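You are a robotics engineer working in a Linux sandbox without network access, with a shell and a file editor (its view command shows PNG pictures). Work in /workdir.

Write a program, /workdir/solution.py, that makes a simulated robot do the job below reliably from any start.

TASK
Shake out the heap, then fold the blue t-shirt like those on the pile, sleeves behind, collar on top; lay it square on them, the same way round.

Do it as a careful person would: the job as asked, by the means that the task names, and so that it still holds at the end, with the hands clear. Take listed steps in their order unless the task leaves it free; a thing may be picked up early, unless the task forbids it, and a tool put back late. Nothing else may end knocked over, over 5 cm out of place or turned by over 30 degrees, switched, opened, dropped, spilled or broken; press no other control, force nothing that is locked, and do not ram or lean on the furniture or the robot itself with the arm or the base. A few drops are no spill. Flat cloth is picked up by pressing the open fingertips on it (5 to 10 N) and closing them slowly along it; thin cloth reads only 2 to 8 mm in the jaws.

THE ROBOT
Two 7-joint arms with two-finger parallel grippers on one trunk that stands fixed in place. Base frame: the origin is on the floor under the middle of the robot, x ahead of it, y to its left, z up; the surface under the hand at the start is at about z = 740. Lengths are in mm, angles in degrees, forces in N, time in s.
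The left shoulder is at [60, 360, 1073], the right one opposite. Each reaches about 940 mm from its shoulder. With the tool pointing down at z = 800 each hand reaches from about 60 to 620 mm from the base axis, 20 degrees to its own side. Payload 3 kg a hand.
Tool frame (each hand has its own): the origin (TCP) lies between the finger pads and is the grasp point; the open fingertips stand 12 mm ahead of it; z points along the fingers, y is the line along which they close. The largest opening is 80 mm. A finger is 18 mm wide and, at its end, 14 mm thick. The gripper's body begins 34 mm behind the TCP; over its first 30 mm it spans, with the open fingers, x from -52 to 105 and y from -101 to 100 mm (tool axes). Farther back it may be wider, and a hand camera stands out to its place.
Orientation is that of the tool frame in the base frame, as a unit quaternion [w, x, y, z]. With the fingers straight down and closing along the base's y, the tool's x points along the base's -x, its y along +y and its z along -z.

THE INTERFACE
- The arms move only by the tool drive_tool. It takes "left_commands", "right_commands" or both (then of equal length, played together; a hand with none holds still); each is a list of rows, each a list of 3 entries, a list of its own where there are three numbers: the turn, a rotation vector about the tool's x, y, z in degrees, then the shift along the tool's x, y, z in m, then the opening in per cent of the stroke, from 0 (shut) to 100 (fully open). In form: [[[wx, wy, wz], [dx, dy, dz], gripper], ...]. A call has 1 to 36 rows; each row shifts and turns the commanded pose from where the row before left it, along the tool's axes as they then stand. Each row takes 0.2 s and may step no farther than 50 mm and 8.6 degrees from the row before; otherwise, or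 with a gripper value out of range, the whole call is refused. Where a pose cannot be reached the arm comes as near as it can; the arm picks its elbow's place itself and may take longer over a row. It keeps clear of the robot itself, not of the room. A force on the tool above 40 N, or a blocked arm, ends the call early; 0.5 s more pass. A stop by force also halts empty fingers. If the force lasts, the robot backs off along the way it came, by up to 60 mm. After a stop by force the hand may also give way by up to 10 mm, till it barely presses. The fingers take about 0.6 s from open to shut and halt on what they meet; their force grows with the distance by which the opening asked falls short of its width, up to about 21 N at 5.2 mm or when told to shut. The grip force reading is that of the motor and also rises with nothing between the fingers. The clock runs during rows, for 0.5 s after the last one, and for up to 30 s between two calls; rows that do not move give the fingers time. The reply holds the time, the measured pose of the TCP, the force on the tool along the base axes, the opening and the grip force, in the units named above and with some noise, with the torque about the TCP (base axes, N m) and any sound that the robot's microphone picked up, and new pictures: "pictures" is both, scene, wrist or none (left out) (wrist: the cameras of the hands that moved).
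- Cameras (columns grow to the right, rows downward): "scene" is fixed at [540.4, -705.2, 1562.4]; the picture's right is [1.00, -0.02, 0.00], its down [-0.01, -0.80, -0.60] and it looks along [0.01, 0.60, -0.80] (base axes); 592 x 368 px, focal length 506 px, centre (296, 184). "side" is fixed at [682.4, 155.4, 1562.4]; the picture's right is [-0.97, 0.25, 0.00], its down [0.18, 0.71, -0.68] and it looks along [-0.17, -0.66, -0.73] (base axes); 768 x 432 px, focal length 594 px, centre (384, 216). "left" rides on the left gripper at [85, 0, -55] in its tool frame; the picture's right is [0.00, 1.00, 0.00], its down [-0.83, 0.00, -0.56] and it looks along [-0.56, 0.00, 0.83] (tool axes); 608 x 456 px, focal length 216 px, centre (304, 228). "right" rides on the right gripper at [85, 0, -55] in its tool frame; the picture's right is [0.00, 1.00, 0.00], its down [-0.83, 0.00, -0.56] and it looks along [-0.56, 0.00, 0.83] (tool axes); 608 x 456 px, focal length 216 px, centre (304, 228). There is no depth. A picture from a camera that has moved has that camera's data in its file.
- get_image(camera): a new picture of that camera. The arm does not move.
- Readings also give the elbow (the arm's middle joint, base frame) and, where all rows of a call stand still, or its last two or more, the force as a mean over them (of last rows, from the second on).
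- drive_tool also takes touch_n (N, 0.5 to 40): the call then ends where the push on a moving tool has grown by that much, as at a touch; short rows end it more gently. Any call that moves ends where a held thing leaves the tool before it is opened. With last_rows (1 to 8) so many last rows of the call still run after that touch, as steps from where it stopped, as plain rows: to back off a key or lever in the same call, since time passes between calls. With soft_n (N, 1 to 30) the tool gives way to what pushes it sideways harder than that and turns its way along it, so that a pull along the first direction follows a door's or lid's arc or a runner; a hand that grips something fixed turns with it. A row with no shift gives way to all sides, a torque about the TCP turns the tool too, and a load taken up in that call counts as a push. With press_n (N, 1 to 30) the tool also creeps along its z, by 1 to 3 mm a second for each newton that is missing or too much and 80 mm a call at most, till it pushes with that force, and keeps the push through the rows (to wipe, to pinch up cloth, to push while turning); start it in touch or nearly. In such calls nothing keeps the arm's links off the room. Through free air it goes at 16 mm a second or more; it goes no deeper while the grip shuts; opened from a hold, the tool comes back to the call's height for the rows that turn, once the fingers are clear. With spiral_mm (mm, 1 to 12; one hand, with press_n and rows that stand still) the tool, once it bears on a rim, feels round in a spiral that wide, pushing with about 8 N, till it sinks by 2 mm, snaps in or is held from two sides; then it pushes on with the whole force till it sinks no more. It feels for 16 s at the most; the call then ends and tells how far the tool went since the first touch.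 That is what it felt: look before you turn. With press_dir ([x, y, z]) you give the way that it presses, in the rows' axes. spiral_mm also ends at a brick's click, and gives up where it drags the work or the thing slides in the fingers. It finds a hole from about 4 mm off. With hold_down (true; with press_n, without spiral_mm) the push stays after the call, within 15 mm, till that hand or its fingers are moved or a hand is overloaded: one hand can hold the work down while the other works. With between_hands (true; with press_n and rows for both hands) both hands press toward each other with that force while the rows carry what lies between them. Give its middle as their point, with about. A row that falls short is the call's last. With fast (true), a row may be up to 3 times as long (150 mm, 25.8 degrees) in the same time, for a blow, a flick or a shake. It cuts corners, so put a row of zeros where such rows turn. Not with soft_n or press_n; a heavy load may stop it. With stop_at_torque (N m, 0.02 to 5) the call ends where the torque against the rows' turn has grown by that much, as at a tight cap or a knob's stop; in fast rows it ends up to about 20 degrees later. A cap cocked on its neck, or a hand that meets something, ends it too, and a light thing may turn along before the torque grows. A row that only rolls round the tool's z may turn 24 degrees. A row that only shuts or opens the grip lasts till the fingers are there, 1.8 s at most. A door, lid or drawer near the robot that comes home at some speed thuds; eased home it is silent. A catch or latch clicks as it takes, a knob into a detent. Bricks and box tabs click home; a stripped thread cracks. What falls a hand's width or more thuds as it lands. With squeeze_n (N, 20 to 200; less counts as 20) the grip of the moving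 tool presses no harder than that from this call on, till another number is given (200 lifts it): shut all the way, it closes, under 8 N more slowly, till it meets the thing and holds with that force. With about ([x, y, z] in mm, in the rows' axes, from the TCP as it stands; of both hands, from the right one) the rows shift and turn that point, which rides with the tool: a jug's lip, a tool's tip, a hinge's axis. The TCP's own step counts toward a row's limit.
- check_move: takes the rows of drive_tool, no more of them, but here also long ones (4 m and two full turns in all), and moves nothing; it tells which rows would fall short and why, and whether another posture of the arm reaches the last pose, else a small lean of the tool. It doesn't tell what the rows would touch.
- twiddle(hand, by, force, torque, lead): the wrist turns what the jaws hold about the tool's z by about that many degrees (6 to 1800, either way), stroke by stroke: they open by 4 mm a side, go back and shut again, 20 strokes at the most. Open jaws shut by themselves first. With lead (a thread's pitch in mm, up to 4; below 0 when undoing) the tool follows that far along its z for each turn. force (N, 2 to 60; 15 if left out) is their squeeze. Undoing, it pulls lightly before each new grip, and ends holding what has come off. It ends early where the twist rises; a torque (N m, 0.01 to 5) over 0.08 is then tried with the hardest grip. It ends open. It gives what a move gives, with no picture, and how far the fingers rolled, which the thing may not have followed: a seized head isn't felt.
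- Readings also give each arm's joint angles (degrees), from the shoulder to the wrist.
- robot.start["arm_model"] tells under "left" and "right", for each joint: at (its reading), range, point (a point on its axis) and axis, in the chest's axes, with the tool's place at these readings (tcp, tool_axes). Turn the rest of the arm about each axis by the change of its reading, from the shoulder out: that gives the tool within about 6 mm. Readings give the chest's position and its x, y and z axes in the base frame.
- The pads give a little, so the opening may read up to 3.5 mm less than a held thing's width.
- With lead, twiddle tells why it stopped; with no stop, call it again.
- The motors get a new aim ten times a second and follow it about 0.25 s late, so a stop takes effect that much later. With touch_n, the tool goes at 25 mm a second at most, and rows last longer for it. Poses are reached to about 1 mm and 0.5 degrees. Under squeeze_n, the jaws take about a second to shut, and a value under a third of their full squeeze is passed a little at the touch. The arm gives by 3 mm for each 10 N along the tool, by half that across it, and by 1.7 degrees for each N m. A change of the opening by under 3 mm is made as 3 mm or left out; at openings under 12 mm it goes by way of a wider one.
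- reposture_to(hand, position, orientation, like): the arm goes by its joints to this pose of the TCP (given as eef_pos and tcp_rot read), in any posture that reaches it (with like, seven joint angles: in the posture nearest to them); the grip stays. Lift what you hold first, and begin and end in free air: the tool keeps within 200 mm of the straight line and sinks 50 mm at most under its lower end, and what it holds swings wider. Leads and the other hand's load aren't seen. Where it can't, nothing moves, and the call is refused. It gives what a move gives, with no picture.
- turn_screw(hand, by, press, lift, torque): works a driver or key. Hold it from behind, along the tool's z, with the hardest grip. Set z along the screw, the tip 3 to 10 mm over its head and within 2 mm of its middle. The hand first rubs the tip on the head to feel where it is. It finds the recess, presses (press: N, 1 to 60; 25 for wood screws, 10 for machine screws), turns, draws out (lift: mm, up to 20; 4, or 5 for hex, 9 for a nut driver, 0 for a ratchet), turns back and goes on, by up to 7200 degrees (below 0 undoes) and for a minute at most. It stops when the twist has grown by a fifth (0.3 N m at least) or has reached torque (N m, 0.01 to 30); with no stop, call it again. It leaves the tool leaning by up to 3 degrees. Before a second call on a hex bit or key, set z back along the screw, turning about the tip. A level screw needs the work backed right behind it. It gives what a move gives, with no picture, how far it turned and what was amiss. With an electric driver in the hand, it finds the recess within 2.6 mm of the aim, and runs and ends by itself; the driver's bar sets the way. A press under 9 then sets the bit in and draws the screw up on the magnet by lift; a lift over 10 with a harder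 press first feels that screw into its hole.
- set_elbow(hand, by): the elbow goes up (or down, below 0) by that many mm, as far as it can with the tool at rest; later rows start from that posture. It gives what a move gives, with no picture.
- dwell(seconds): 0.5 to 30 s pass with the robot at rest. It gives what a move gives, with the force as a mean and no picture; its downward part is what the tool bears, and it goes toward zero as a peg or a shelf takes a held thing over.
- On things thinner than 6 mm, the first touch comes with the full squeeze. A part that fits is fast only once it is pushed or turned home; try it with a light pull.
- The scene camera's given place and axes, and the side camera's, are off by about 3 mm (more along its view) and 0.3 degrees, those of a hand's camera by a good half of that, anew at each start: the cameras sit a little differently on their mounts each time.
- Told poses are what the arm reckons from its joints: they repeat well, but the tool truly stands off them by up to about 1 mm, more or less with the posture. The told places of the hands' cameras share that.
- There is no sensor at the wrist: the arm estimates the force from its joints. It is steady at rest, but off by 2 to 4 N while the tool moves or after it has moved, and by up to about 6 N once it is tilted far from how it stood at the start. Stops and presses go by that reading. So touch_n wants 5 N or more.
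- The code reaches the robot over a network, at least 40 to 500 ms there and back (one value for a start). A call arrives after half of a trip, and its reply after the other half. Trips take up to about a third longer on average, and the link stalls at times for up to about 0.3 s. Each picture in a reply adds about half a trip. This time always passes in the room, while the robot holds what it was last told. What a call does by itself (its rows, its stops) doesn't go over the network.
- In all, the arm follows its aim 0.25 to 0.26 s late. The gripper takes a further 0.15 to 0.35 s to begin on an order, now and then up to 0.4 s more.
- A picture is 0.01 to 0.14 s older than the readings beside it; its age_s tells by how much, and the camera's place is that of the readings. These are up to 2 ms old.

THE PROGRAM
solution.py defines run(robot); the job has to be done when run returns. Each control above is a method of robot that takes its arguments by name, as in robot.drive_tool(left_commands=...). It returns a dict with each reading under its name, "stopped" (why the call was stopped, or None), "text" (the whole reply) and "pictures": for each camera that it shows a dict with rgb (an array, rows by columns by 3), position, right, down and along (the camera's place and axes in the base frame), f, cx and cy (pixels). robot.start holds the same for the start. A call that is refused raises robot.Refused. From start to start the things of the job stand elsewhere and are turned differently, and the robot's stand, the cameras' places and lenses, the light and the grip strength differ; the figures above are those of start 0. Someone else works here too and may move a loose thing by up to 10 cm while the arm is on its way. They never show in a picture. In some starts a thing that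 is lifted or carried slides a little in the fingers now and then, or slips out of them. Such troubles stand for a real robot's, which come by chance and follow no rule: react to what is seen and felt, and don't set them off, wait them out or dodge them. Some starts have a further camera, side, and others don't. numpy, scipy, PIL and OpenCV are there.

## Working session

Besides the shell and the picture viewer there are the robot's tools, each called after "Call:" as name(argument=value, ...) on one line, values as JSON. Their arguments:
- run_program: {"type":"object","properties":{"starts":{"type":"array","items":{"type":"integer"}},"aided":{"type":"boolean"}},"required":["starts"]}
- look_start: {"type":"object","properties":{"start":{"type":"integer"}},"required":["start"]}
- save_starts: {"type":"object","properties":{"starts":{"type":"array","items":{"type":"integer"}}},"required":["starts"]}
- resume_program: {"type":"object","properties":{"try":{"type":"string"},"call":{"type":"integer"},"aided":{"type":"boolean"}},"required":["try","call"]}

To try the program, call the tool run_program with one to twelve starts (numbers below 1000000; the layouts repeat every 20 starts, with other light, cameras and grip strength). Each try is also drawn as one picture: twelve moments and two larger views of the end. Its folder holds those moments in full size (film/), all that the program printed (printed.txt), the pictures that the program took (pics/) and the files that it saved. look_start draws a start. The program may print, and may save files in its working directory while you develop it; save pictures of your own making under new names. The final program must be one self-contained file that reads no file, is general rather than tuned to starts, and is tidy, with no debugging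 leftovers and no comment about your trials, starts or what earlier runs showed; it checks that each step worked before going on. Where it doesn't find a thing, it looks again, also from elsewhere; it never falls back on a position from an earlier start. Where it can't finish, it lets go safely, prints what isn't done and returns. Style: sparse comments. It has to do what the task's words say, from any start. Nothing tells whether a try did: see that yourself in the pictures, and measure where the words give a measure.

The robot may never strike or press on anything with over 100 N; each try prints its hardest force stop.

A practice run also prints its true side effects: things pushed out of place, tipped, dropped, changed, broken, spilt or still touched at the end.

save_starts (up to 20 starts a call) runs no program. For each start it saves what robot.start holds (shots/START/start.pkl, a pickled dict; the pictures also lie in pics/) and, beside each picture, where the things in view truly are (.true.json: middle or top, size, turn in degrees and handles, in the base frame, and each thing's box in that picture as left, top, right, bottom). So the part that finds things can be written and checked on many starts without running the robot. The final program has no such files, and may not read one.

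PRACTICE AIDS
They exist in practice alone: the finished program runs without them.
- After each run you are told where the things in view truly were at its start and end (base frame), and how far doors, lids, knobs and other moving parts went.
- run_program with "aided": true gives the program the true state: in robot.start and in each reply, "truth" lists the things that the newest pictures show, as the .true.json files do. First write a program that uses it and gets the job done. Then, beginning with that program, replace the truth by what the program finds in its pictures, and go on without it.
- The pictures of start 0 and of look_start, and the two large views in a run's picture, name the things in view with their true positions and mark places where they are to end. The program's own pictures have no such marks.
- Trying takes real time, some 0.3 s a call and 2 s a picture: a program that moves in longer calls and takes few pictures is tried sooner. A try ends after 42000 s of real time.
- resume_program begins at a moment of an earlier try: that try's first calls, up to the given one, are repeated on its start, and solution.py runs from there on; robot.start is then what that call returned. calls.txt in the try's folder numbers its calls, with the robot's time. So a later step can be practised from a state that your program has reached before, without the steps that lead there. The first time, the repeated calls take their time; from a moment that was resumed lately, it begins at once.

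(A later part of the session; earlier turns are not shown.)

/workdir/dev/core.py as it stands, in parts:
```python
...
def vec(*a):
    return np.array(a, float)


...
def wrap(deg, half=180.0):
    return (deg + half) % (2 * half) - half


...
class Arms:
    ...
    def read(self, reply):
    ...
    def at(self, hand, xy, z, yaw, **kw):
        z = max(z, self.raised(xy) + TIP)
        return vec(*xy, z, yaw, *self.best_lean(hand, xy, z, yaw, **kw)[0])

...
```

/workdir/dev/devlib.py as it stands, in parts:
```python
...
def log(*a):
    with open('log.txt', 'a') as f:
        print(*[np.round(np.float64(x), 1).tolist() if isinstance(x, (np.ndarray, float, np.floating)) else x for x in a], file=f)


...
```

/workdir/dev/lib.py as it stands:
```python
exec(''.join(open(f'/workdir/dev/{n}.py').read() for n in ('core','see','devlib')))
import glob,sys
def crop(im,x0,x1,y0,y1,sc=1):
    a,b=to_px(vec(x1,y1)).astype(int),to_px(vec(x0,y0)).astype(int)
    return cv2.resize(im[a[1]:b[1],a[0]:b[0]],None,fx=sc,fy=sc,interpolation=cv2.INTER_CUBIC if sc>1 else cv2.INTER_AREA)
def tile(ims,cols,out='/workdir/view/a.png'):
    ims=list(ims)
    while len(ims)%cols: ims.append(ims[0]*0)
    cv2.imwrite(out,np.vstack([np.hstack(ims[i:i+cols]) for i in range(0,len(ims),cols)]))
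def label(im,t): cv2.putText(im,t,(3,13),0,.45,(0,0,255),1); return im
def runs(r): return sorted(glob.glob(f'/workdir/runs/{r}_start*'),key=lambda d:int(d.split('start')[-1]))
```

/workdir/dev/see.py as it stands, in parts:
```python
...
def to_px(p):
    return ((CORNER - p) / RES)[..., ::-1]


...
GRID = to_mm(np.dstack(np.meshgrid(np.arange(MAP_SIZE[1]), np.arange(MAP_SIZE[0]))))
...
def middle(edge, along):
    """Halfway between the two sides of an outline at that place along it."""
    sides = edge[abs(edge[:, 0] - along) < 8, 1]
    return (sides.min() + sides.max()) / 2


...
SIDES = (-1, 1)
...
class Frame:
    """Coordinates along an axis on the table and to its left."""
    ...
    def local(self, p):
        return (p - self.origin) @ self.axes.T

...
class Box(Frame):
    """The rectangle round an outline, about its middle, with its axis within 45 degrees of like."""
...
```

View /workdir/view/a.png

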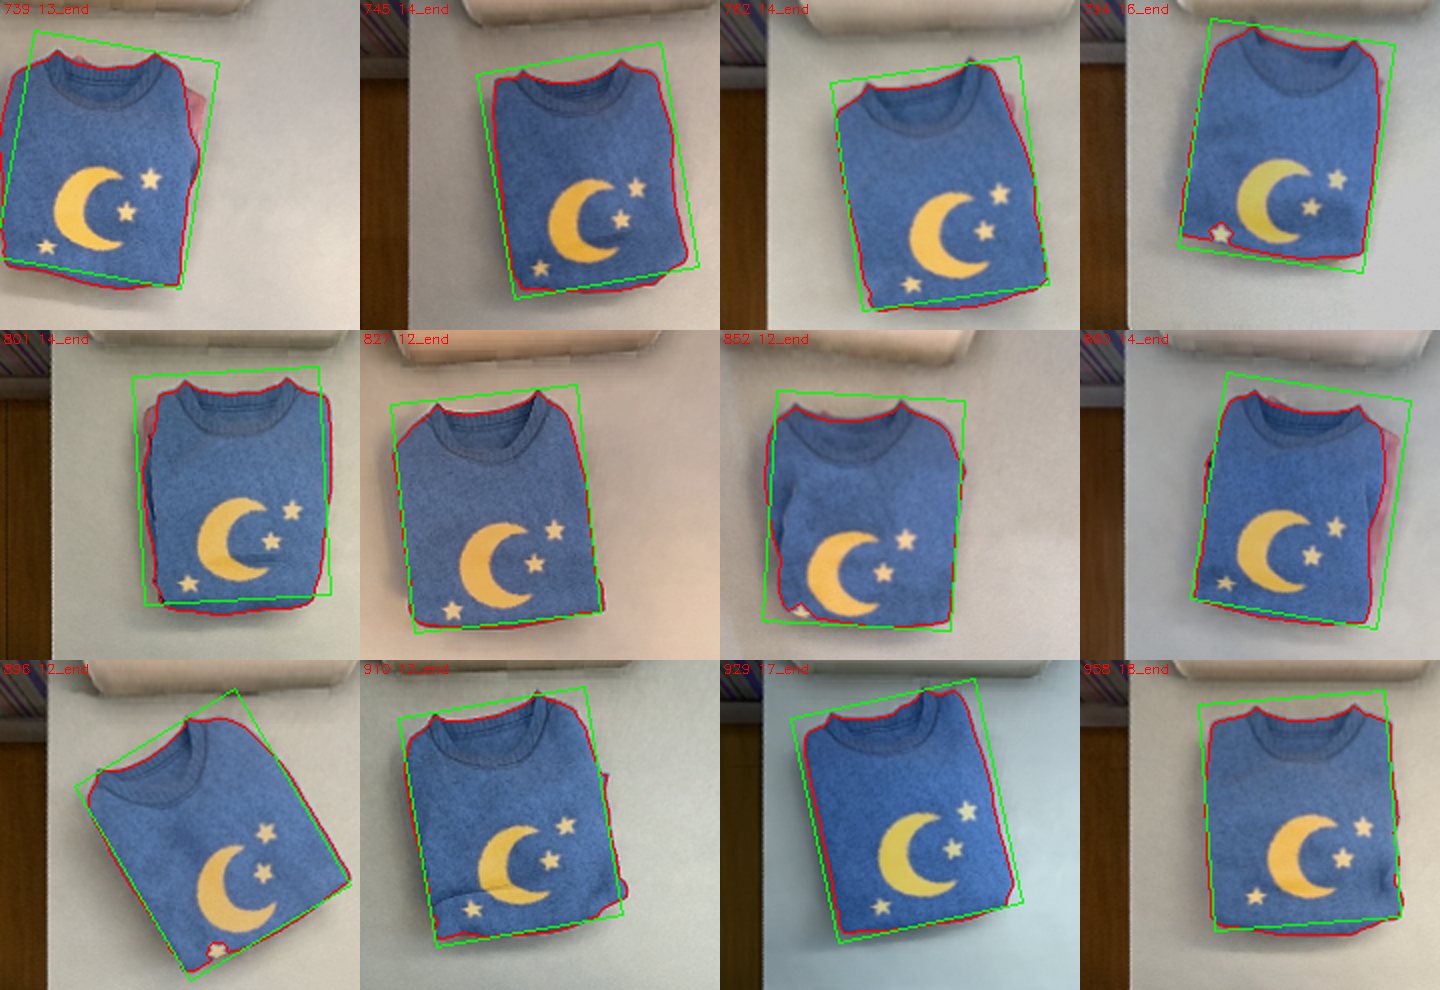

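```bash
cd /workdir; cat > dev/t_turn.py <<'E'
exec(open('/workdir/dev/lib.py').read())
import re
def col(im,c): return GRID[(im==c).all(-1)]
ims=[]
for d in [d for r in sys.argv[1:] for d in runs(r)]:
    try: h=sorted(glob.glob(d+'/m*half.png'))[-1]; e=sorted(glob.glob(d+'/m*end.png'))[-1]
    except IndexError: continue
    B=[re.match(r'box (\[.*?\]) (\S+) (\[.*?\])',l) for l in open(d+'/log.txt') if l.startswith('box')]
    strip=float([b for b in B if eval(b[3])[0]>300][-1][2]); b=B[-1]; F=Frame(vec(*eval(b[1])),float(b[2])); L=eval(b[3])[0]
    im=cv2.imread(h); p=F.local(col(im,(0,0,255)))
    q=p[(p[:,0]>0)&(abs(p[:,1])<62)]; fold=F.angle-math.degrees(np.polyfit(q[:,1],q[:,0],1)[0])
    T=[eval(l.strip()[9:]) for l in open(d+'/log.txt').read().split(b[0])[0].split('\n') if 'truth' in l]
    neck=F.local(vec(*T[-1][1][:2])); u=np.median(q[:,0]); mid=middle(p,u-28)
    ie=cv2.imread(e); g=col(ie,(0,255,0)); (c,sz,a)=cv2.minAreaRect(g.astype('f4')); a=wrap(a+(90 if sz[0]<sz[1] else 0),90); G=Frame(vec(*c),a)
    E=col(ie,(0,0,255)); pe=G.local(E); box=Box(E,a)
    TE=[eval(l.strip()[9:]) for l in open(d+'/log.txt').read().split('\nend')[0].split('\n') if 'truth' in l]
    ne=G.local(vec(*TE[-1][1][:2]))
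    print(d[-3:],'strip %.1f box %.1f fold %.1f | neck-mid %.0f sh-mid %.0f | end angle %.1f near-mid %.0f far-mid %.0f neck %.0f'%(strip,F.angle,fold,neck[1]-mid,middle(p,-L/2+50)-mid,box.angle-a,middle(pe,-80),middle(pe,60),ne[1]))
    for s in SIDES: cv2.circle(im,tuple(to_px(F.at(u-14,mid+s*64)).round().astype(int).tolist()),3,(0,255,255),-1)
    ims.append(label(crop(im,310,600,-360,-70,1.7),d[-3:]))
tile(ims,6)
E
python3 dev/t_turn.py 014
```

```text
739 strip 2.8 box -6.9 fold -6.7 | neck-mid -8 sh-mid -2 | end angle 7.8 near-mid 2 far-mid 17 neck 15
745 strip 5.2 box 5.7 fold 7.1 | neck-mid 9 sh-mid -1 | end angle -2.7 near-mid 4 far-mid -0 neck -3
762 strip 2.2 box 1.0 fold 4.5 | neck-mid -15 sh-mid -4 | end angle -7.6 near-mid -1 far-mid 8 neck 5
794 strip 2.9 box 2.7 fold 3.0 | neck-mid -8 sh-mid -1 | end angle -0.3 near-mid 3 far-mid 3 neck -1
801 strip 4.2 box 6.5 fold 8.1 | neck-mid 3 sh-mid -5 | end angle -8.3 near-mid -3 far-mid -12 neck -9
827 strip 0.1 box 1.6 fold 3.3 | neck-mid -9 sh-mid 0 | end angle 20.1 near-mid -1 far-mid 5 neck -6Traceback (most recent call last):
  File "/workdir/dev/t_turn.py", line 15, in <module>
    E=col(ie,(0,0,255)); pe=G.local(E); box=Box(E,a)
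                                            ~~~^^^^^
  File "<string>", line 446, in __init__
  File "<string>", line 458, in sides
    return umr_minimum(a, axis, None, out, keepdims, initial, where)
ValueError: zero-size array to reduction operation minimum which has no identity
```

View /workdir/view/a.png

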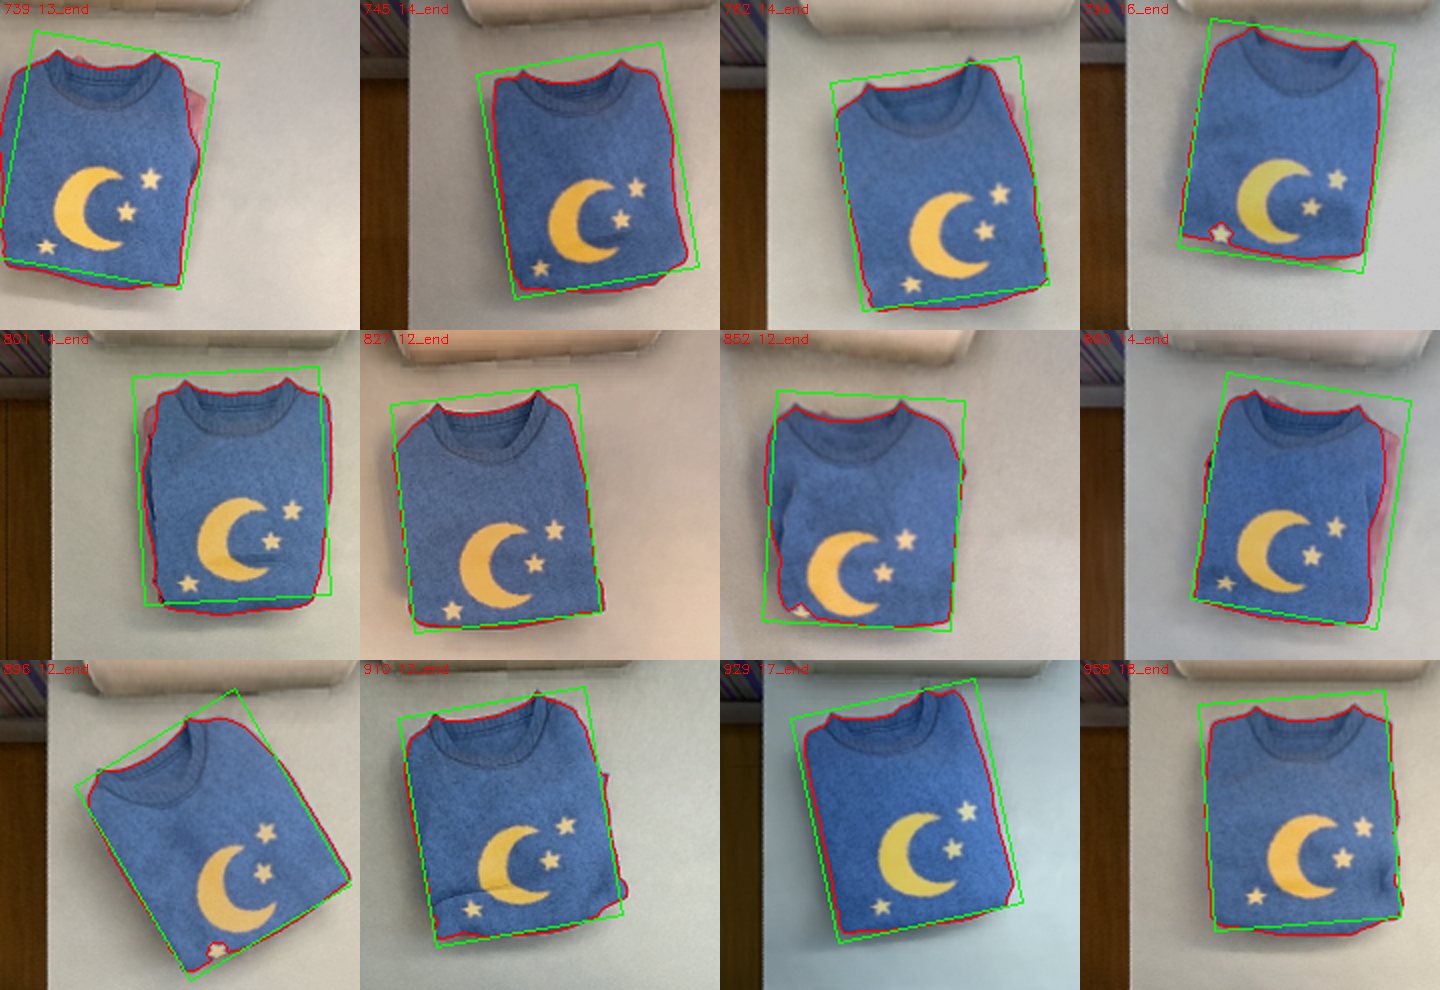

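```bash
cd /workdir; ls; ls dev; wc -l dev/*.py; cat dev/build.py; cat dev/devlib.py
```

```text
dev
pics
runs
shots
solution.py
start0
view
base.py
brief.py
build.py
core.py
core_007.py
devlib.py
e1.py
e2.py
e3.py
endsheet.py
fake.py
j3.py
job.py
job_007.py
job_011.py
kin.py
lib.py
ortho.py
p1.py
r1.py
see.py
sheet.py
sheet0.py
snaps.py
t_basket.py
t_fit.py
t_flat.py
t_hem.py
t_hover.py
t_neck.py
t_pile.py
t_pile0.py
t_seg.py
t_sleeve.py
t_strip.py
t_turn.py
util.py
vis.py
x_reach.py
    78 dev/base.py
    17 dev/brief.py
    22 dev/build.py
   203 dev/core.py
   194 dev/core_007.py
    51 dev/devlib.py
    16 dev/e1.py
    70 dev/e2.py
    77 dev/e3.py
    11 dev/endsheet.py
    66 dev/fake.py
    12 dev/j3.py
   417 dev/job.py
   357 dev/job_007.py
   408 dev/job_011.py
    21 dev/kin.py
    11 dev/lib.py
    21 dev/ortho.py
    27 dev/p1.py
    10 dev/r1.py
   304 dev/see.py
    11 dev/sheet.py
    10 dev/sheet0.py
    17 dev/snaps.py
    16 dev/t_basket.py
     9 dev/t_fit.py
    12 dev/t_flat.py
    21 dev/t_hem.py
    12 dev/t_hover.py
    15 dev/t_neck.py
    13 dev/t_pile.py
    13 dev/t_pile0.py
    12 dev/t_seg.py
    16 dev/t_sleeve.py
    21 dev/t_strip.py
    21 dev/t_turn.py
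    21 dev/util.py
    53 dev/vis.py
    25 dev/x_reach.py
  2711 total
import sys,re
final='--final' in sys.argv
rd=lambda n:open(f'/workdir/dev/{n}.py').read()
s=rd('core')+rd('see')+('' if final else rd('devlib'))+rd('job')
if final: s=''.join(l for l in s.splitlines(True) if not l.rstrip().endswith('#dev'))
else:
    extra=[a for a in sys.argv[1:] if not a.startswith('-')]
    for e in extra: s+='\n\n'+rd(e)
    s+='''

_run = run


def run(robot):
    try:
        _run(robot)
    except TimeUp:
        log('TIME UP')
    except Exception:
        log(traceback.format_exc()); print(traceback.format_exc()[-300:])
'''
open('/workdir/solution.py','w').write(s)


import os, time, json, traceback
T0 = time.time()
NO = int(os.getcwd().split('start')[-1].split('_')[0]) if 'start' in os.getcwd() else int(os.environ.get('NO', 0))
SNAPS = [0]
VAR = NO // 20 % 12
LIMIT = 470
P = {'once': True}


class TimeUp(Exception): pass


def log(*a):
    with open('log.txt', 'a') as f:
        print(*[np.round(np.float64(x), 1).tolist() if isinstance(x, (np.ndarray, float, np.floating)) else x for x in a], file=f)


def log_move(arms, hands, poses, n, options):
    r = arms.reply
    arms.calls = getattr(arms, 'calls', 0) + 1
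    s = ' | '.join(f"{h[0]} {arms.pose[h].round().astype(int).tolist()} err {(arms.pose[h] - poses[h])[:3].round().astype(int).tolist()} gap {arms.gap(h)} j3 {r[h + '_joint angles'][2]:.0f} F {np.round(r[h + '_ft_force']).astype(int).tolist()}" for h in sorted(hands))
    log(f"  #{arms.calls} [{r['time']:.1f} real {time.time() - T0:.0f}] n={n} {s} {options or ''} {r['stopped'] or ''}")
    if r['time'] > LIMIT: raise TimeUp
    extra = [l for l in r['text'].split('\n') if not l.startswith(('left_', 'right_', 'chest', 'time', 'stops so far')) and 'joints allow' not in l]
    if max(norm((arms.pose[h] - poses[h])[:3]) for h in hands) > 12: extra.append([r[h + '_joint angles'] for h in HANDS])
    if extra: log('     TEXT', extra)
    for t in r.get('truth') or []:
        if t['name'].startswith('blue'):
            u = str([np.round(t[k]).astype(int).tolist() for k in ('own_corners', 'neck', 'size', 'top_z') if k in t])
            if u != getattr(arms, 'told', ''): log('  #   truth', u)
            arms.told = u


def snap(name, cloth, lines=(), dots=()):
    im = cloth.views[0].rgb.copy()
    im = np.clip(im * (200 / np.percentile(im[cloth.views[0].seen], 80)), 0, 255).astype('u1')
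    cv2.drawContours(im, cv2.findContours(cloth.mask, 0, 1)[0], -1, (255, 0, 0), 1)
    for l in lines:
        cv2.polylines(im, [to_px(np.asarray(l)).round().astype('i4')], True, (0, 255, 0), 1)
    for p in dots:
        if p is not None: cv2.circle(im, tuple(to_px(p).round().astype(int).tolist()), 4, (255, 0, 255), 1)
    SNAPS[0] += 1
    cv2.imwrite(f'm{SNAPS[0]:02d}_{name}.png', im[..., ::-1])


def load_pic(path):
    p = {k: np.array(v) if isinstance(v, list) else v for k, v in json.load(open(path[:-4] + '.json')).items()}
    p['rgb'] = cv2.imread(path)[..., ::-1].copy()
    return p
```

```bash
cd /workdir; cat dev/core.py
```

```text
import contextlib
import math
from functools import partial

import cv2
import numpy as np
from scipy.spatial.transform import Rotation as Rot

HANDS = ('left', 'right')
TABLE = 740.0
TIP = 12.0                  # fingertips ahead of the TCP
SHELF = (690.0, 1320.0)     # x and z of the wall shelf's lower front edge


def vec(*a):
    return np.array(a, float)


def norm(v):
    return np.linalg.norm(v, axis=-1)


def unit(v):
    return np.asarray(v, float) / (norm(v) + 1e-9)


def heading(deg):
    return vec(math.cos(math.radians(deg)), math.sin(math.radians(deg)))


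def bearing(v):
    return math.degrees(math.atan2(v[1], v[0]))


def across(v):
    return vec(-v[1], v[0])


def wrap(deg, half=180.0):
    return (deg + half) % (2 * half) - half


class Mishap(Exception):
    """A step did not work out; the shirt has to be spread again."""


class Missed(Mishap):
    """The shirt was not taken; the same step can be tried again."""


# ---------------------------------------------------------------- arms
# A pose is [x, y, z, yaw, lean of the fingers toward +x, lean toward +y].

DOWN = Rot.from_euler('y', 180, degrees=True)
LEANS = np.array([(a, b) for a in range(-30, 31, 3) for b in range(-30, 31, 3) if a * a + b * b <= 32 ** 2], float)
HAND_CORNERS = np.array([(105, 20, -34), (105, -20, -34), (-52, 20, -34), (-52, -20, -34),
                         *((x, y, -34) for x in (-28, 28) for y in (-100, -60, 60, 100))], float)


def attitude(yaw, lean):
    lean = np.asarray(lean, float)
    tilt = np.stack([lean[..., 1], -lean[..., 0], 0 * lean[..., 0]], -1)
    return Rot.from_rotvec(tilt, degrees=True) * Rot.from_euler('z', yaw, degrees=True) * DOWN


class Arms:
    def __init__(self, robot):
        self.robot = robot
        self.reply = robot.start
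        chest = np.array(robot.start['chest position'], float)
        self.model = robot.start['arm_model']
        self.shoulder = {h: chest + self.model[h]['point'][1] for h in HANDS}
        self.pose = {h: np.zeros(6) for h in HANDS}
        self.grip = {h: 0.0 if self.gap(h) < 12 else min(100.0, self.gap(h) / .8) for h in HANDS}
        self.raised = lambda xy: np.full(xy.shape[:-1], TABLE)
        self.read(robot.start)

    def gap(self, hand):
        return self.reply[hand + '_finger_gap']

    def push(self, hand):
        return self.reply.get(hand + '_mean force', self.reply[hand + '_ft_force'])[2]

    def read(self, reply):
        self.reply = reply
        for h in HANDS:
            w, x, y, z = reply[h + '_tcp_rot']
            r = Rot.from_quat([x, y, z, w])
            axis = r.apply([0, 0, 1])
            lean = unit(axis[:2]) * math.degrees(math.acos(min(1.0, -axis[2])))
            yaw = bearing((r * DOWN.inv()).apply([1, 0, 0]) if norm(lean) < .01 else
                          (attitude(0, lean) * DOWN.inv()).inv().apply((r * DOWN.inv()).apply([1, 0, 0])))
            last = self.pose[h][3]
            self.pose[h] = vec(*reply[h + '_eef_pos'], last + wrap(yaw - last), *lean)

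    def best_lean(self, hand, xy, z, yaw, level=False, like=(0, 0), other=None):
        """The lean nearest to like that brings the place into reach, and by how much it still falls short.
        With level, both fingertips stay at one height; other is the place of the other hand."""
        leans = np.outer(np.arange(-30, 31, 2), heading(yaw)) if level else LEANS
        r = attitude(yaw, leans).as_matrix()
        p, axis = vec(*xy, z), r[:, :, 2]
        wrist = p - 207 * axis
        arm = wrist - self.shoulder[hand]
        along = (arm * axis).sum(1)
        span = np.hypot(along, norm(arm - along[:, None] * axis) - 88)
        corners = p + np.einsum('nij,kj->nki', r, HAND_CORNERS)
        top = p - 300 * axis
        short = np.maximum.reduce([span - 700, 228 - span, (self.raised(corners[..., :2]) + 4 - corners[..., 2]).max(1),
                                   np.minimum(top[:, 0] + 75 - SHELF[0], top[:, 2] + 30 - SHELF[1]), 0 * span])
        if other is not None:
            short = np.maximum(short, 108 - ((other + xy) / 2 - wrist[:, :2]) @ unit(other - xy))
        k = np.argmin(10 * short + norm(leans - like))
        return leans[k], short[k]

    def at(self, hand, xy, z, yaw, **kw):
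        z = max(z, self.raised(xy) + TIP)
        return vec(*xy, z, yaw, *self.best_lean(hand, xy, z, yaw, **kw)[0])

    def all_at(self, places, z, **kw):
        """Poses for {hand: (place, yaw)} that keep the wrists apart."""
        return {h: self.at(h, xy, z, yaw, other=next((p[0] for k, p in places.items() if k != h), None), **kw)
                for h, (xy, yaw) in places.items()}

    def above(self, hands, height):
        z = max(self.pose[h][2] for h in hands) + height
        return self.all_at({h: (self.pose[h][:2], self.pose[h][3]) for h in hands}, z)

    def untwist(self, hands):
        """Brings an elbow that has swung far round back over the line from the shoulder to the hand."""
        for h in hands:
            if abs(self.reply[h + '_joint angles'][2]) > 55:
                sign, azimuth = self.model[h]['axis'][0][2], bearing(self.pose[h][:3] - self.shoulder[h])
                like = [sign * azimuth, 20, 0, 120, 0, 40, sign * (azimuth - self.pose[h][3])]
                log('  #reposture', h, self.reply[h + '_joint angles'], np.array(like))  #dev
                with contextlib.suppress(self.robot.Refused):
                    self.read(self.robot.reposture_to(hand=h, position=self.reply[h + '_eef_pos'],
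                                                      orientation=self.reply[h + '_tcp_rot'], like=like))
                    log('  #reposture', h, self.reply[h + '_joint angles'], self.reply['time'])  #dev
                    self.calls += 1  #dev

    def plan(self):
        return Plan(self)


class Plan:
    """Collects rows for both hands and plays them."""

    def __init__(self, arms):
        self.arms = arms
        self.track = [(dict(arms.pose), dict(arms.grip))]
        self.hands = set()

    def through(self, *points, step=46.0, ease=True):
        way, cost = [self.track[-1][0]], [0.0]
        for point in points:
            self.hands |= set(point)
            moves = [point[h] - way[-1][h] for h in point]
            cost.append(cost[-1] + max(max(norm(d[:3]) / step, norm(d[3:]) / 8.0, 1e-3) for d in moves))
            way.append({**way[-1], **point})
        n = math.ceil(cost[-1] + 2 * ease)
        speed = np.minimum(np.minimum(np.arange(1, n + 1), np.arange(n, 0, -1)) / (3.0 if ease else 1.0), 1.0)
        for c in np.cumsum(speed) / speed.sum() * cost[-1]:
            self.track.append(({h: vec(*(np.interp(c, cost, [w[h][k] for w in way]) for k in range(6))) for h in HANDS},
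                               self.track[-1][1]))
        return self

    def wait(self, rows, hands=()):
        self.hands |= set(hands)
        self.track += [self.track[-1]] * rows
        return self

    def jaws(self, hands, gap, rows=0):
        """Sets the opening (mm) from the next row on."""
        self.hands |= set(hands)
        poses, grips = self.track[-1]
        nudged = {h: p + vec(0, 0, -.15 * (h in hands), 0, 0, 0) for h, p in poses.items()}
        self.track.append((nudged, {**grips, **{h: gap / .8 for h in hands}}))
        return self.wait(rows)

    def play(self, pictures='none', again=True, mishap=Mishap, **options):
        arms, rows = self.arms, {}
        for h in self.hands:
            poses = np.array([t[0][h] for t in self.track])
            rots = [attitude(p[3], p[4:]) for p in poses]
            rows[h + '_commands'] = [[(rots[i].inv() * rots[i + 1]).as_rotvec(degrees=True).tolist(),
                                      (rots[i].inv().apply(poses[i + 1, :3] - poses[i, :3]) / 1000).tolist(),
                                      self.track[i + 1][1][h]] for i in range(len(poses) - 1)]
        count = len(self.track) - 1
        for i in range(0, count, 36):
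            end = min(i + 36, count)
            reply = arms.robot.drive_tool(pictures=pictures if end == count else 'none',
                                          **{k: r[i:end] for k, r in rows.items()}, **options)
            poses, arms.grip = self.track[end][0], dict(self.track[end][1])
            arms.pose = dict(poses)
            arms.read(reply)
            log_move(arms, self.hands, poses, end - i, options)  #dev
            if reply['stopped']:
                raise mishap('the move was stopped: ' + str(reply['stopped']))
        if not options and any(norm(arms.pose[h][:3] - poses[h][:3]) > 25 for h in self.hands):
            if again:
                return arms.plan().through({h: poses[h] for h in self.hands}).play(pictures, False)
            raise Mishap('a hand fell short of its aim')
        return reply
```

```bash
cd /workdir; cat dev/see.py
```

```text
# ---------------------------------------------------------------- pictures
# Pictures are laid onto a map of the table: rows run toward -x, columns toward -y.

RES = 2.0
CORNER = vec(1000, 420)
MAP_SIZE = (400, 620)
NEAR_EDGE = 222


def to_px(p):
    return ((CORNER - p) / RES)[..., ::-1]


def to_mm(q):
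    return CORNER - RES * np.asarray(q, float)[..., ::-1]


GRID = to_mm(np.dstack(np.meshgrid(np.arange(MAP_SIZE[1]), np.arange(MAP_SIZE[0]))))


def sample(image, px):
    px = np.asarray(px, 'f4')
    flat = px.reshape(-1, px.shape[-2], 2) if px.ndim > 1 else px.reshape(1, 1, 2)
    out = cv2.remap(image, flat, None, cv2.INTER_LINEAR, borderMode=cv2.BORDER_REPLICATE)
    return out.reshape(px.shape[:-1] + image.shape[2:])


def disc(radius):
    return cv2.getStructuringElement(cv2.MORPH_ELLIPSE, (2 * radius + 1,) * 2)


def largest(mask):
    out = np.zeros(mask.shape, 'u1')
    contours = cv2.findContours(mask.astype('u1'), cv2.RETR_EXTERNAL, cv2.CHAIN_APPROX_NONE)[0]
    if contours:
        cv2.drawContours(out, [max(contours, key=cv2.contourArea)], -1, 1, -1)
    return out


def outline(mask):
    return to_mm(max(cv2.findContours(mask, cv2.RETR_EXTERNAL, cv2.CHAIN_APPROX_NONE)[0], key=len)[:, 0])


def middle(edge, along):
    """Halfway between the two sides of an outline at that place along it."""
    sides = edge[abs(edge[:, 0] - along) < 8, 1]
    return (sides.min() + sides.max()) / 2


def signed_distance(mask):
    inside, outside = (cv2.distanceTransform(m, cv2.DIST_L2, 5) for m in (mask, 1 - mask))
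    return RES * (outside - inside + mask - .5).astype('f4')


class View:
    """A hand camera's picture, laid onto the level z and balanced on the table's colour."""

    def __init__(self, picture, z=TABLE + 4):
        d = np.dstack([GRID, np.full(MAP_SIZE, z)]) - picture['position']
        depth = np.maximum(d @ picture['along'], 1e-3)
        u, v = (np.clip(d @ picture[k] / depth * picture['f'] + picture[c] - .5, -9, 9e3)
                for k, c in (('right', 'cx'), ('down', 'cy')))
        self.rgb = sample(picture['rgb'], np.dstack([u, v]))
        rows, columns = picture['rgb'].shape[:2]
        framed = (u >= 1) & (u < columns - 2) & (v >= 1) & (v < rows - 2) & (GRID[..., 0] > NEAR_EDGE) & (GRID[..., 1] < 400)
        self.seen = framed & (v < picture['cy'] + 50)    # the fingers show lower down
        tone = np.log(cv2.GaussianBlur(self.rgb.astype('f4'), (0, 0), .6) + 4)
        pool = tone[self.seen & (GRID[..., 1] < 280)][::7]
        pool = pool[pool[:, 1] >= max(np.percentile(pool[:, 1], (75, 97)) - (0, .25))] if len(pool) else np.ones((1, 3))
        r, g, b = np.moveaxis(tone - np.median(pool, 0), -1, 0)
        self.light = (r + g + b) / 3
        self.blue = self.seen & (b - r > .32)
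        self.yellow = framed & (r - b > .55) & (g - b > .4) & (r > -.75)
        self.red = self.seen & (r - g > .25) & (g - b < .25) & (self.light > -1)

    def within(self, region):
        self.seen, self.blue = self.seen & region, self.blue & region
        return self

    def shows_print(self, p):
        """Whether the yellow print of the shirt's front shows near p."""
        log('print', self.yellow[norm(GRID - p) < 110].sum() * RES ** 2)  #dev
        return self.yellow[norm(GRID - p) < 110].sum() * RES ** 2 > 400


class Cloth:
    """The blue shirt's outline on the table, as far as all views agree on it."""

    def __init__(self, *views):
        self.views = views
        self.seen = np.any([v.seen for v in views], 0)
        self.mask = self.seen.astype('u1')
        for v in views:
            blue = largest(cv2.morphologyEx(v.blue.astype('u1'), cv2.MORPH_OPEN, disc(1)))
            motif = cv2.dilate(v.yellow.astype('u1'), disc(4)) & cv2.morphologyEx(blue, cv2.MORPH_CLOSE, disc(25))
            self.mask &= largest(cv2.morphologyEx(blue | motif, cv2.MORPH_CLOSE, disc(1))) | ~v.seen
        self.mask = largest(self.mask)
        self.area = self.mask.sum() * RES ** 2
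        if self.area < 1500:
            raise Mishap('the shirt is not in view')
        self.edge = outline(self.mask)
        self.points = GRID[self.mask > 0]
        self.centre = self.points.mean(0)
        self.distance = signed_distance(self.mask)
        self.whole = not (cv2.dilate(self.mask, disc(2)) & ~self.seen & (GRID[..., 0] > NEAR_EDGE)).any()

    def outside(self, p):
        return sample(self.distance, to_px(p))

    def shift(self, view, p):
        """How far the outline near p lies from this one in a newer view."""
        if not view.blue.any():
            return math.inf
        edge = outline(largest(view.blue | view.yellow & (self.mask > 0)))
        edge = edge[(norm(edge - p) < 60) & (sample(cv2.erode(view.seen.astype('u1'), disc(2)), to_px(edge)) > 0)]
        shift = np.percentile(abs(self.outside(edge)), 70) if len(edge) else math.inf
        log('shift', shift)  #dev
        return shift

    def corner(self, p, radius=40.0):
        """How much of a disc round p is cloth, and the way out of the cloth."""
        near = self.points[norm(self.points - p) < radius]
        return len(near) * RES ** 2 / (math.pi * radius ** 2), unit(p - near.mean(0))

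    def extreme(self, p, out, radius=45.0):
        near = self.edge[norm(self.edge - p) < radius]
        if not len(near):
            return None
        reach = near @ out
        return near[reach > reach.max() - 2].mean(0)

    def by_neck(self, frame, hem):
        """The frame from the middle of the neck toward hem, for a shirt that lies roughly in the given one."""
        points = [self.extreme(frame.at(-210, s * 54), unit(vec(-1, s * .1) @ frame.axes), 38) for s in SIDES]
        if any(p is None for p in points):
            raise Mishap('the collar is not where it should be')
        neck = np.mean(points, 0)
        return Frame(neck + 210 * unit(hem - neck), bearing(hem - neck))


# The shirt laid flat: across its width and up from the hem, about its middle.
HALF = vec((160, 0), (160, 246), (197, 226), (243, 312), (138, 383), (54, 420)) - (0, 210)
SHAPE = np.vstack([HALF, [(0, 198)], HALF[::-1] * (-1, 1)])
SHAPE_AT = vec(600, -200)
SHAPE_MASK = cv2.fillPoly(np.zeros(MAP_SIZE, 'u1'), [to_px(SHAPE + SHAPE_AT).round().astype('i4')], 1)
SHAPE_DISTANCE = signed_distance(SHAPE_MASK)
SHAPE_EDGE = (outline(SHAPE_MASK) - SHAPE_AT)[::8]
SIDES = (-1, 1)


def turned(p, angle):
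    c, s = np.cos(angle), np.sin(angle)
    return np.stack([c * p[..., 0] - s * p[..., 1], s * p[..., 0] + c * p[..., 1]], -1)


def off_shape(p):
    return sample(SHAPE_DISTANCE, to_px(p + SHAPE_AT))


class Layout:
    """The shirt's shape with one straight fold at the most, fitted to an outline.
    Parameters: x, y, turn, the direction across the fold, the fold's distance from the middle."""

    def __init__(self, cloth, flat=False):
        self.cloth = cloth
        self.edge = cloth.edge[np.linspace(0, len(cloth.edge) - 1, 110).astype(int)]
        rng = np.random.default_rng(0)
        q = rng.uniform(0, (0, 0, 2 * math.pi, 2 * math.pi, 260), (200 if flat else 9000, 5))
        q[:, 4] += 2000 * flat
        self.settle(q)
        for count, rounds, spread in ((240, 14, 1.0), (40, 40, .5), (6, 60, .2))[flat:]:
            q = q[np.argsort(self.misfit(q))[:count]]
            cost = self.misfit(q)
            for _ in range(rounds):
                trial = q + spread * rng.normal(size=(6,) + q.shape) * (12, 12, .08, .1, 14) * rng.random((6, count, 1))
                costs = self.misfit(trial.reshape(-1, 5)).reshape(6, count)
                better = costs.min(0) < cost
                q[better] = trial[costs.argmin(0), np.arange(count)][better]
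                cost = np.minimum(cost, costs.min(0))
        self.q, self.error = q[np.argmin(cost)], cost.min()

    @staticmethod
    def beyond(p, q):
        n = np.stack([np.cos(q[..., 3:4]), np.sin(q[..., 3:4])], -1)
        return ((p * n).sum(-1) - q[..., 4:5])[..., None], n

    def place(self, p, q=None):
        q = self.q if q is None else q
        s, n = self.beyond(p, q)
        return turned(p - 2 * np.maximum(s, 0) * n, q[..., 2:3]) + q[..., None, :2]

    def settle(self, q):
        p = self.place(SHAPE_EDGE[::2], q)
        q[:, :2] += (self.edge.max(0) + self.edge.min(0) - p.max(1) - p.min(1)) / 2

    def misfit(self, q):
        p = turned(self.edge - q[:, None, :2], -q[:, 2:3])
        s, n = self.beyond(p, q)
        off = np.maximum(s[..., 0], np.minimum(off_shape(p), off_shape(p - 2 * s * n)))
        spill = np.maximum(self.cloth.outside(self.place(SHAPE_EDGE, q)), 0)
        return np.sqrt((off ** 2).mean(1) + (spill ** 2).mean(1))

    def lies_alone(self, p):
        """Whether no distant part of the shirt lies on or under its point p."""
        s, n = self.beyond(p[None], self.q)
        return abs(s[0, 0]) < 60 or off_shape(p - 2 * s * n)[0] > 15

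    def find(self, p, out):
        """Where the outline has the shirt's corner p, which points along out; None if it is covered."""
        guess, inner = self.place(np.stack([p, p - 70 * unit(out)]))
        return self.cloth.extreme(guess, unit(guess - inner), 45) if self.lies_alone(p) else None

    def hem(self):
        found = [self.find(HALF[0] * (s, 1), vec(s, -1)) for s in SIDES]
        return found if all(p is not None for p in found) and 260 < norm(found[0] - found[1]) < 350 else None

    def cuffs(self):
        found = (self.find(HALF[3] * (s, 1), vec(s, -.1)) for s in SIDES)
        return [p for p in found if p is not None and self.cloth.corner(p)[0] < .36]


class Frame:
    """Coordinates along an axis on the table and to its left."""

    def __init__(self, origin, angle):
        self.origin, self.angle = origin, angle
        self.axes = np.stack([heading(angle), heading(angle + 90)])

    def local(self, p):
        return (p - self.origin) @ self.axes.T

    def at(self, along, left):
        return self.origin + vec(along, left) @ self.axes


class Box(Frame):
    """The rectangle round an outline, about its middle, with its axis within 45 degrees of like."""

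    def __init__(self, edge, like):
        angle = min(like + np.arange(-45, 45), key=lambda a: np.ptp(Frame(edge[0], a).local(edge), axis=0).prod())
        u, sides = self.sides(Frame(edge[0], angle).local(edge))
        super().__init__(edge[0], angle + math.degrees(np.polyfit(u, sides.mean(1), 1)[0]))
        p = self.local(edge)
        right, left = np.median(self.sides(p)[1], axis=0)
        self.origin = self.at((p[:, 0].min() + p[:, 0].max()) / 2, (left + right) / 2)
        self.size = vec(np.ptp(p[:, 0]), left - right)
        self.bulge = max(p[:, 1].max() - left, right - p[:, 1].min())

    @staticmethod
    def sides(p):
        u = p[:, 0].min() + np.ptp(p[:, 0]) * np.linspace(.15, .8, 14)
        slices = [p[abs(p[:, 0] - x) < 4, 1] for x in u]
        return u, np.array([(s.min(), s.max()) for s in slices])


def flat_frame(cloth):
    """The frame of a shirt that lies flat, about its middle and with the axis toward the hem; else None."""
    fit = Layout(cloth, flat=True)
    marks = fit.place(np.vstack([vec((160, 0), (160, 220), (175, 290), (125, 375), (54, 420)) * (s, 1) for s in SIDES]) - (0, 210))
    log('flat', fit.error, cloth.outside(marks), off_shape(turned(cloth.edge - fit.q[:2], -fit.q[2])).max())  #dev
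    if fit.error > 20 or cloth.outside(marks).max() > 20 or off_shape(turned(cloth.edge - fit.q[:2], -fit.q[2])).max() > 30:
        return None
    rough = Frame(fit.q[:2], math.degrees(fit.q[2]) - 90)
    p = rough.local(cloth.edge)
    return cloth.by_neck(rough, rough.at(110, middle(p, 110)))


PILE_TOP = TABLE + 42
BASKET_TOP = TABLE + 62


def find_pile(picture, like=None):
    """The top shirt of the pile, with the axis toward its collar or near like; None unless all its corners show."""
    view = View(picture, PILE_TOP - 4)
    red = cv2.morphologyEx(view.red.astype('u1'), cv2.MORPH_OPEN, disc(3))
    if like is None:
        mask = largest(red)
    else:
        mask = red & (norm(GRID - like.origin) < 260)
        if mask.any():
            cv2.fillConvexPoly(mask, cv2.convexHull(cv2.findNonZero(mask)), 1)
    if not 30e3 < mask.sum() * RES ** 2 < 48e3 or (cv2.dilate(mask, disc(2)) & ~view.seen).any():
        return None
    inner = cv2.erode(mask, disc(5)) > 0
    seams = cv2.morphologyEx(cv2.GaussianBlur(view.light, (0, 0), 1.2), cv2.MORPH_BLACKHAT, disc(9))[inner]
    collar = GRID[inner][seams > np.percentile(seams, 92)].mean(0)
    pile = Box(outline(mask), like.angle if like else bearing(collar - GRID[inner].mean(0)))
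    pile.origin += (3, 0)
    pile.size += 14     # the rounded edges lie in shade
    return None if like and abs(pile.size - like.size).max() > 6 else pile


def find_basket(picture, pile):
    """The near right corner of what stands behind the pile."""
    view = View(picture, TABLE + 30)
    edges = np.hypot(*np.gradient(cv2.GaussianBlur(view.light, (0, 0), 1.2))) > .018
    edges &= cv2.dilate((view.blue | largest(view.red)).astype('u1'), disc(14)) == 0
    edges &= (cv2.erode(view.seen.astype('u1'), disc(3)) > 0) & (GRID[..., 0] > pile.origin[0] + 100)
    wall = GRID[largest(edges & (GRID[..., 1] < pile.origin[1] + 100)) > 0]
    if len(wall) < 500:
        return pile.origin + (140, -220)
    return wall.min(0) + (28, -5)
```

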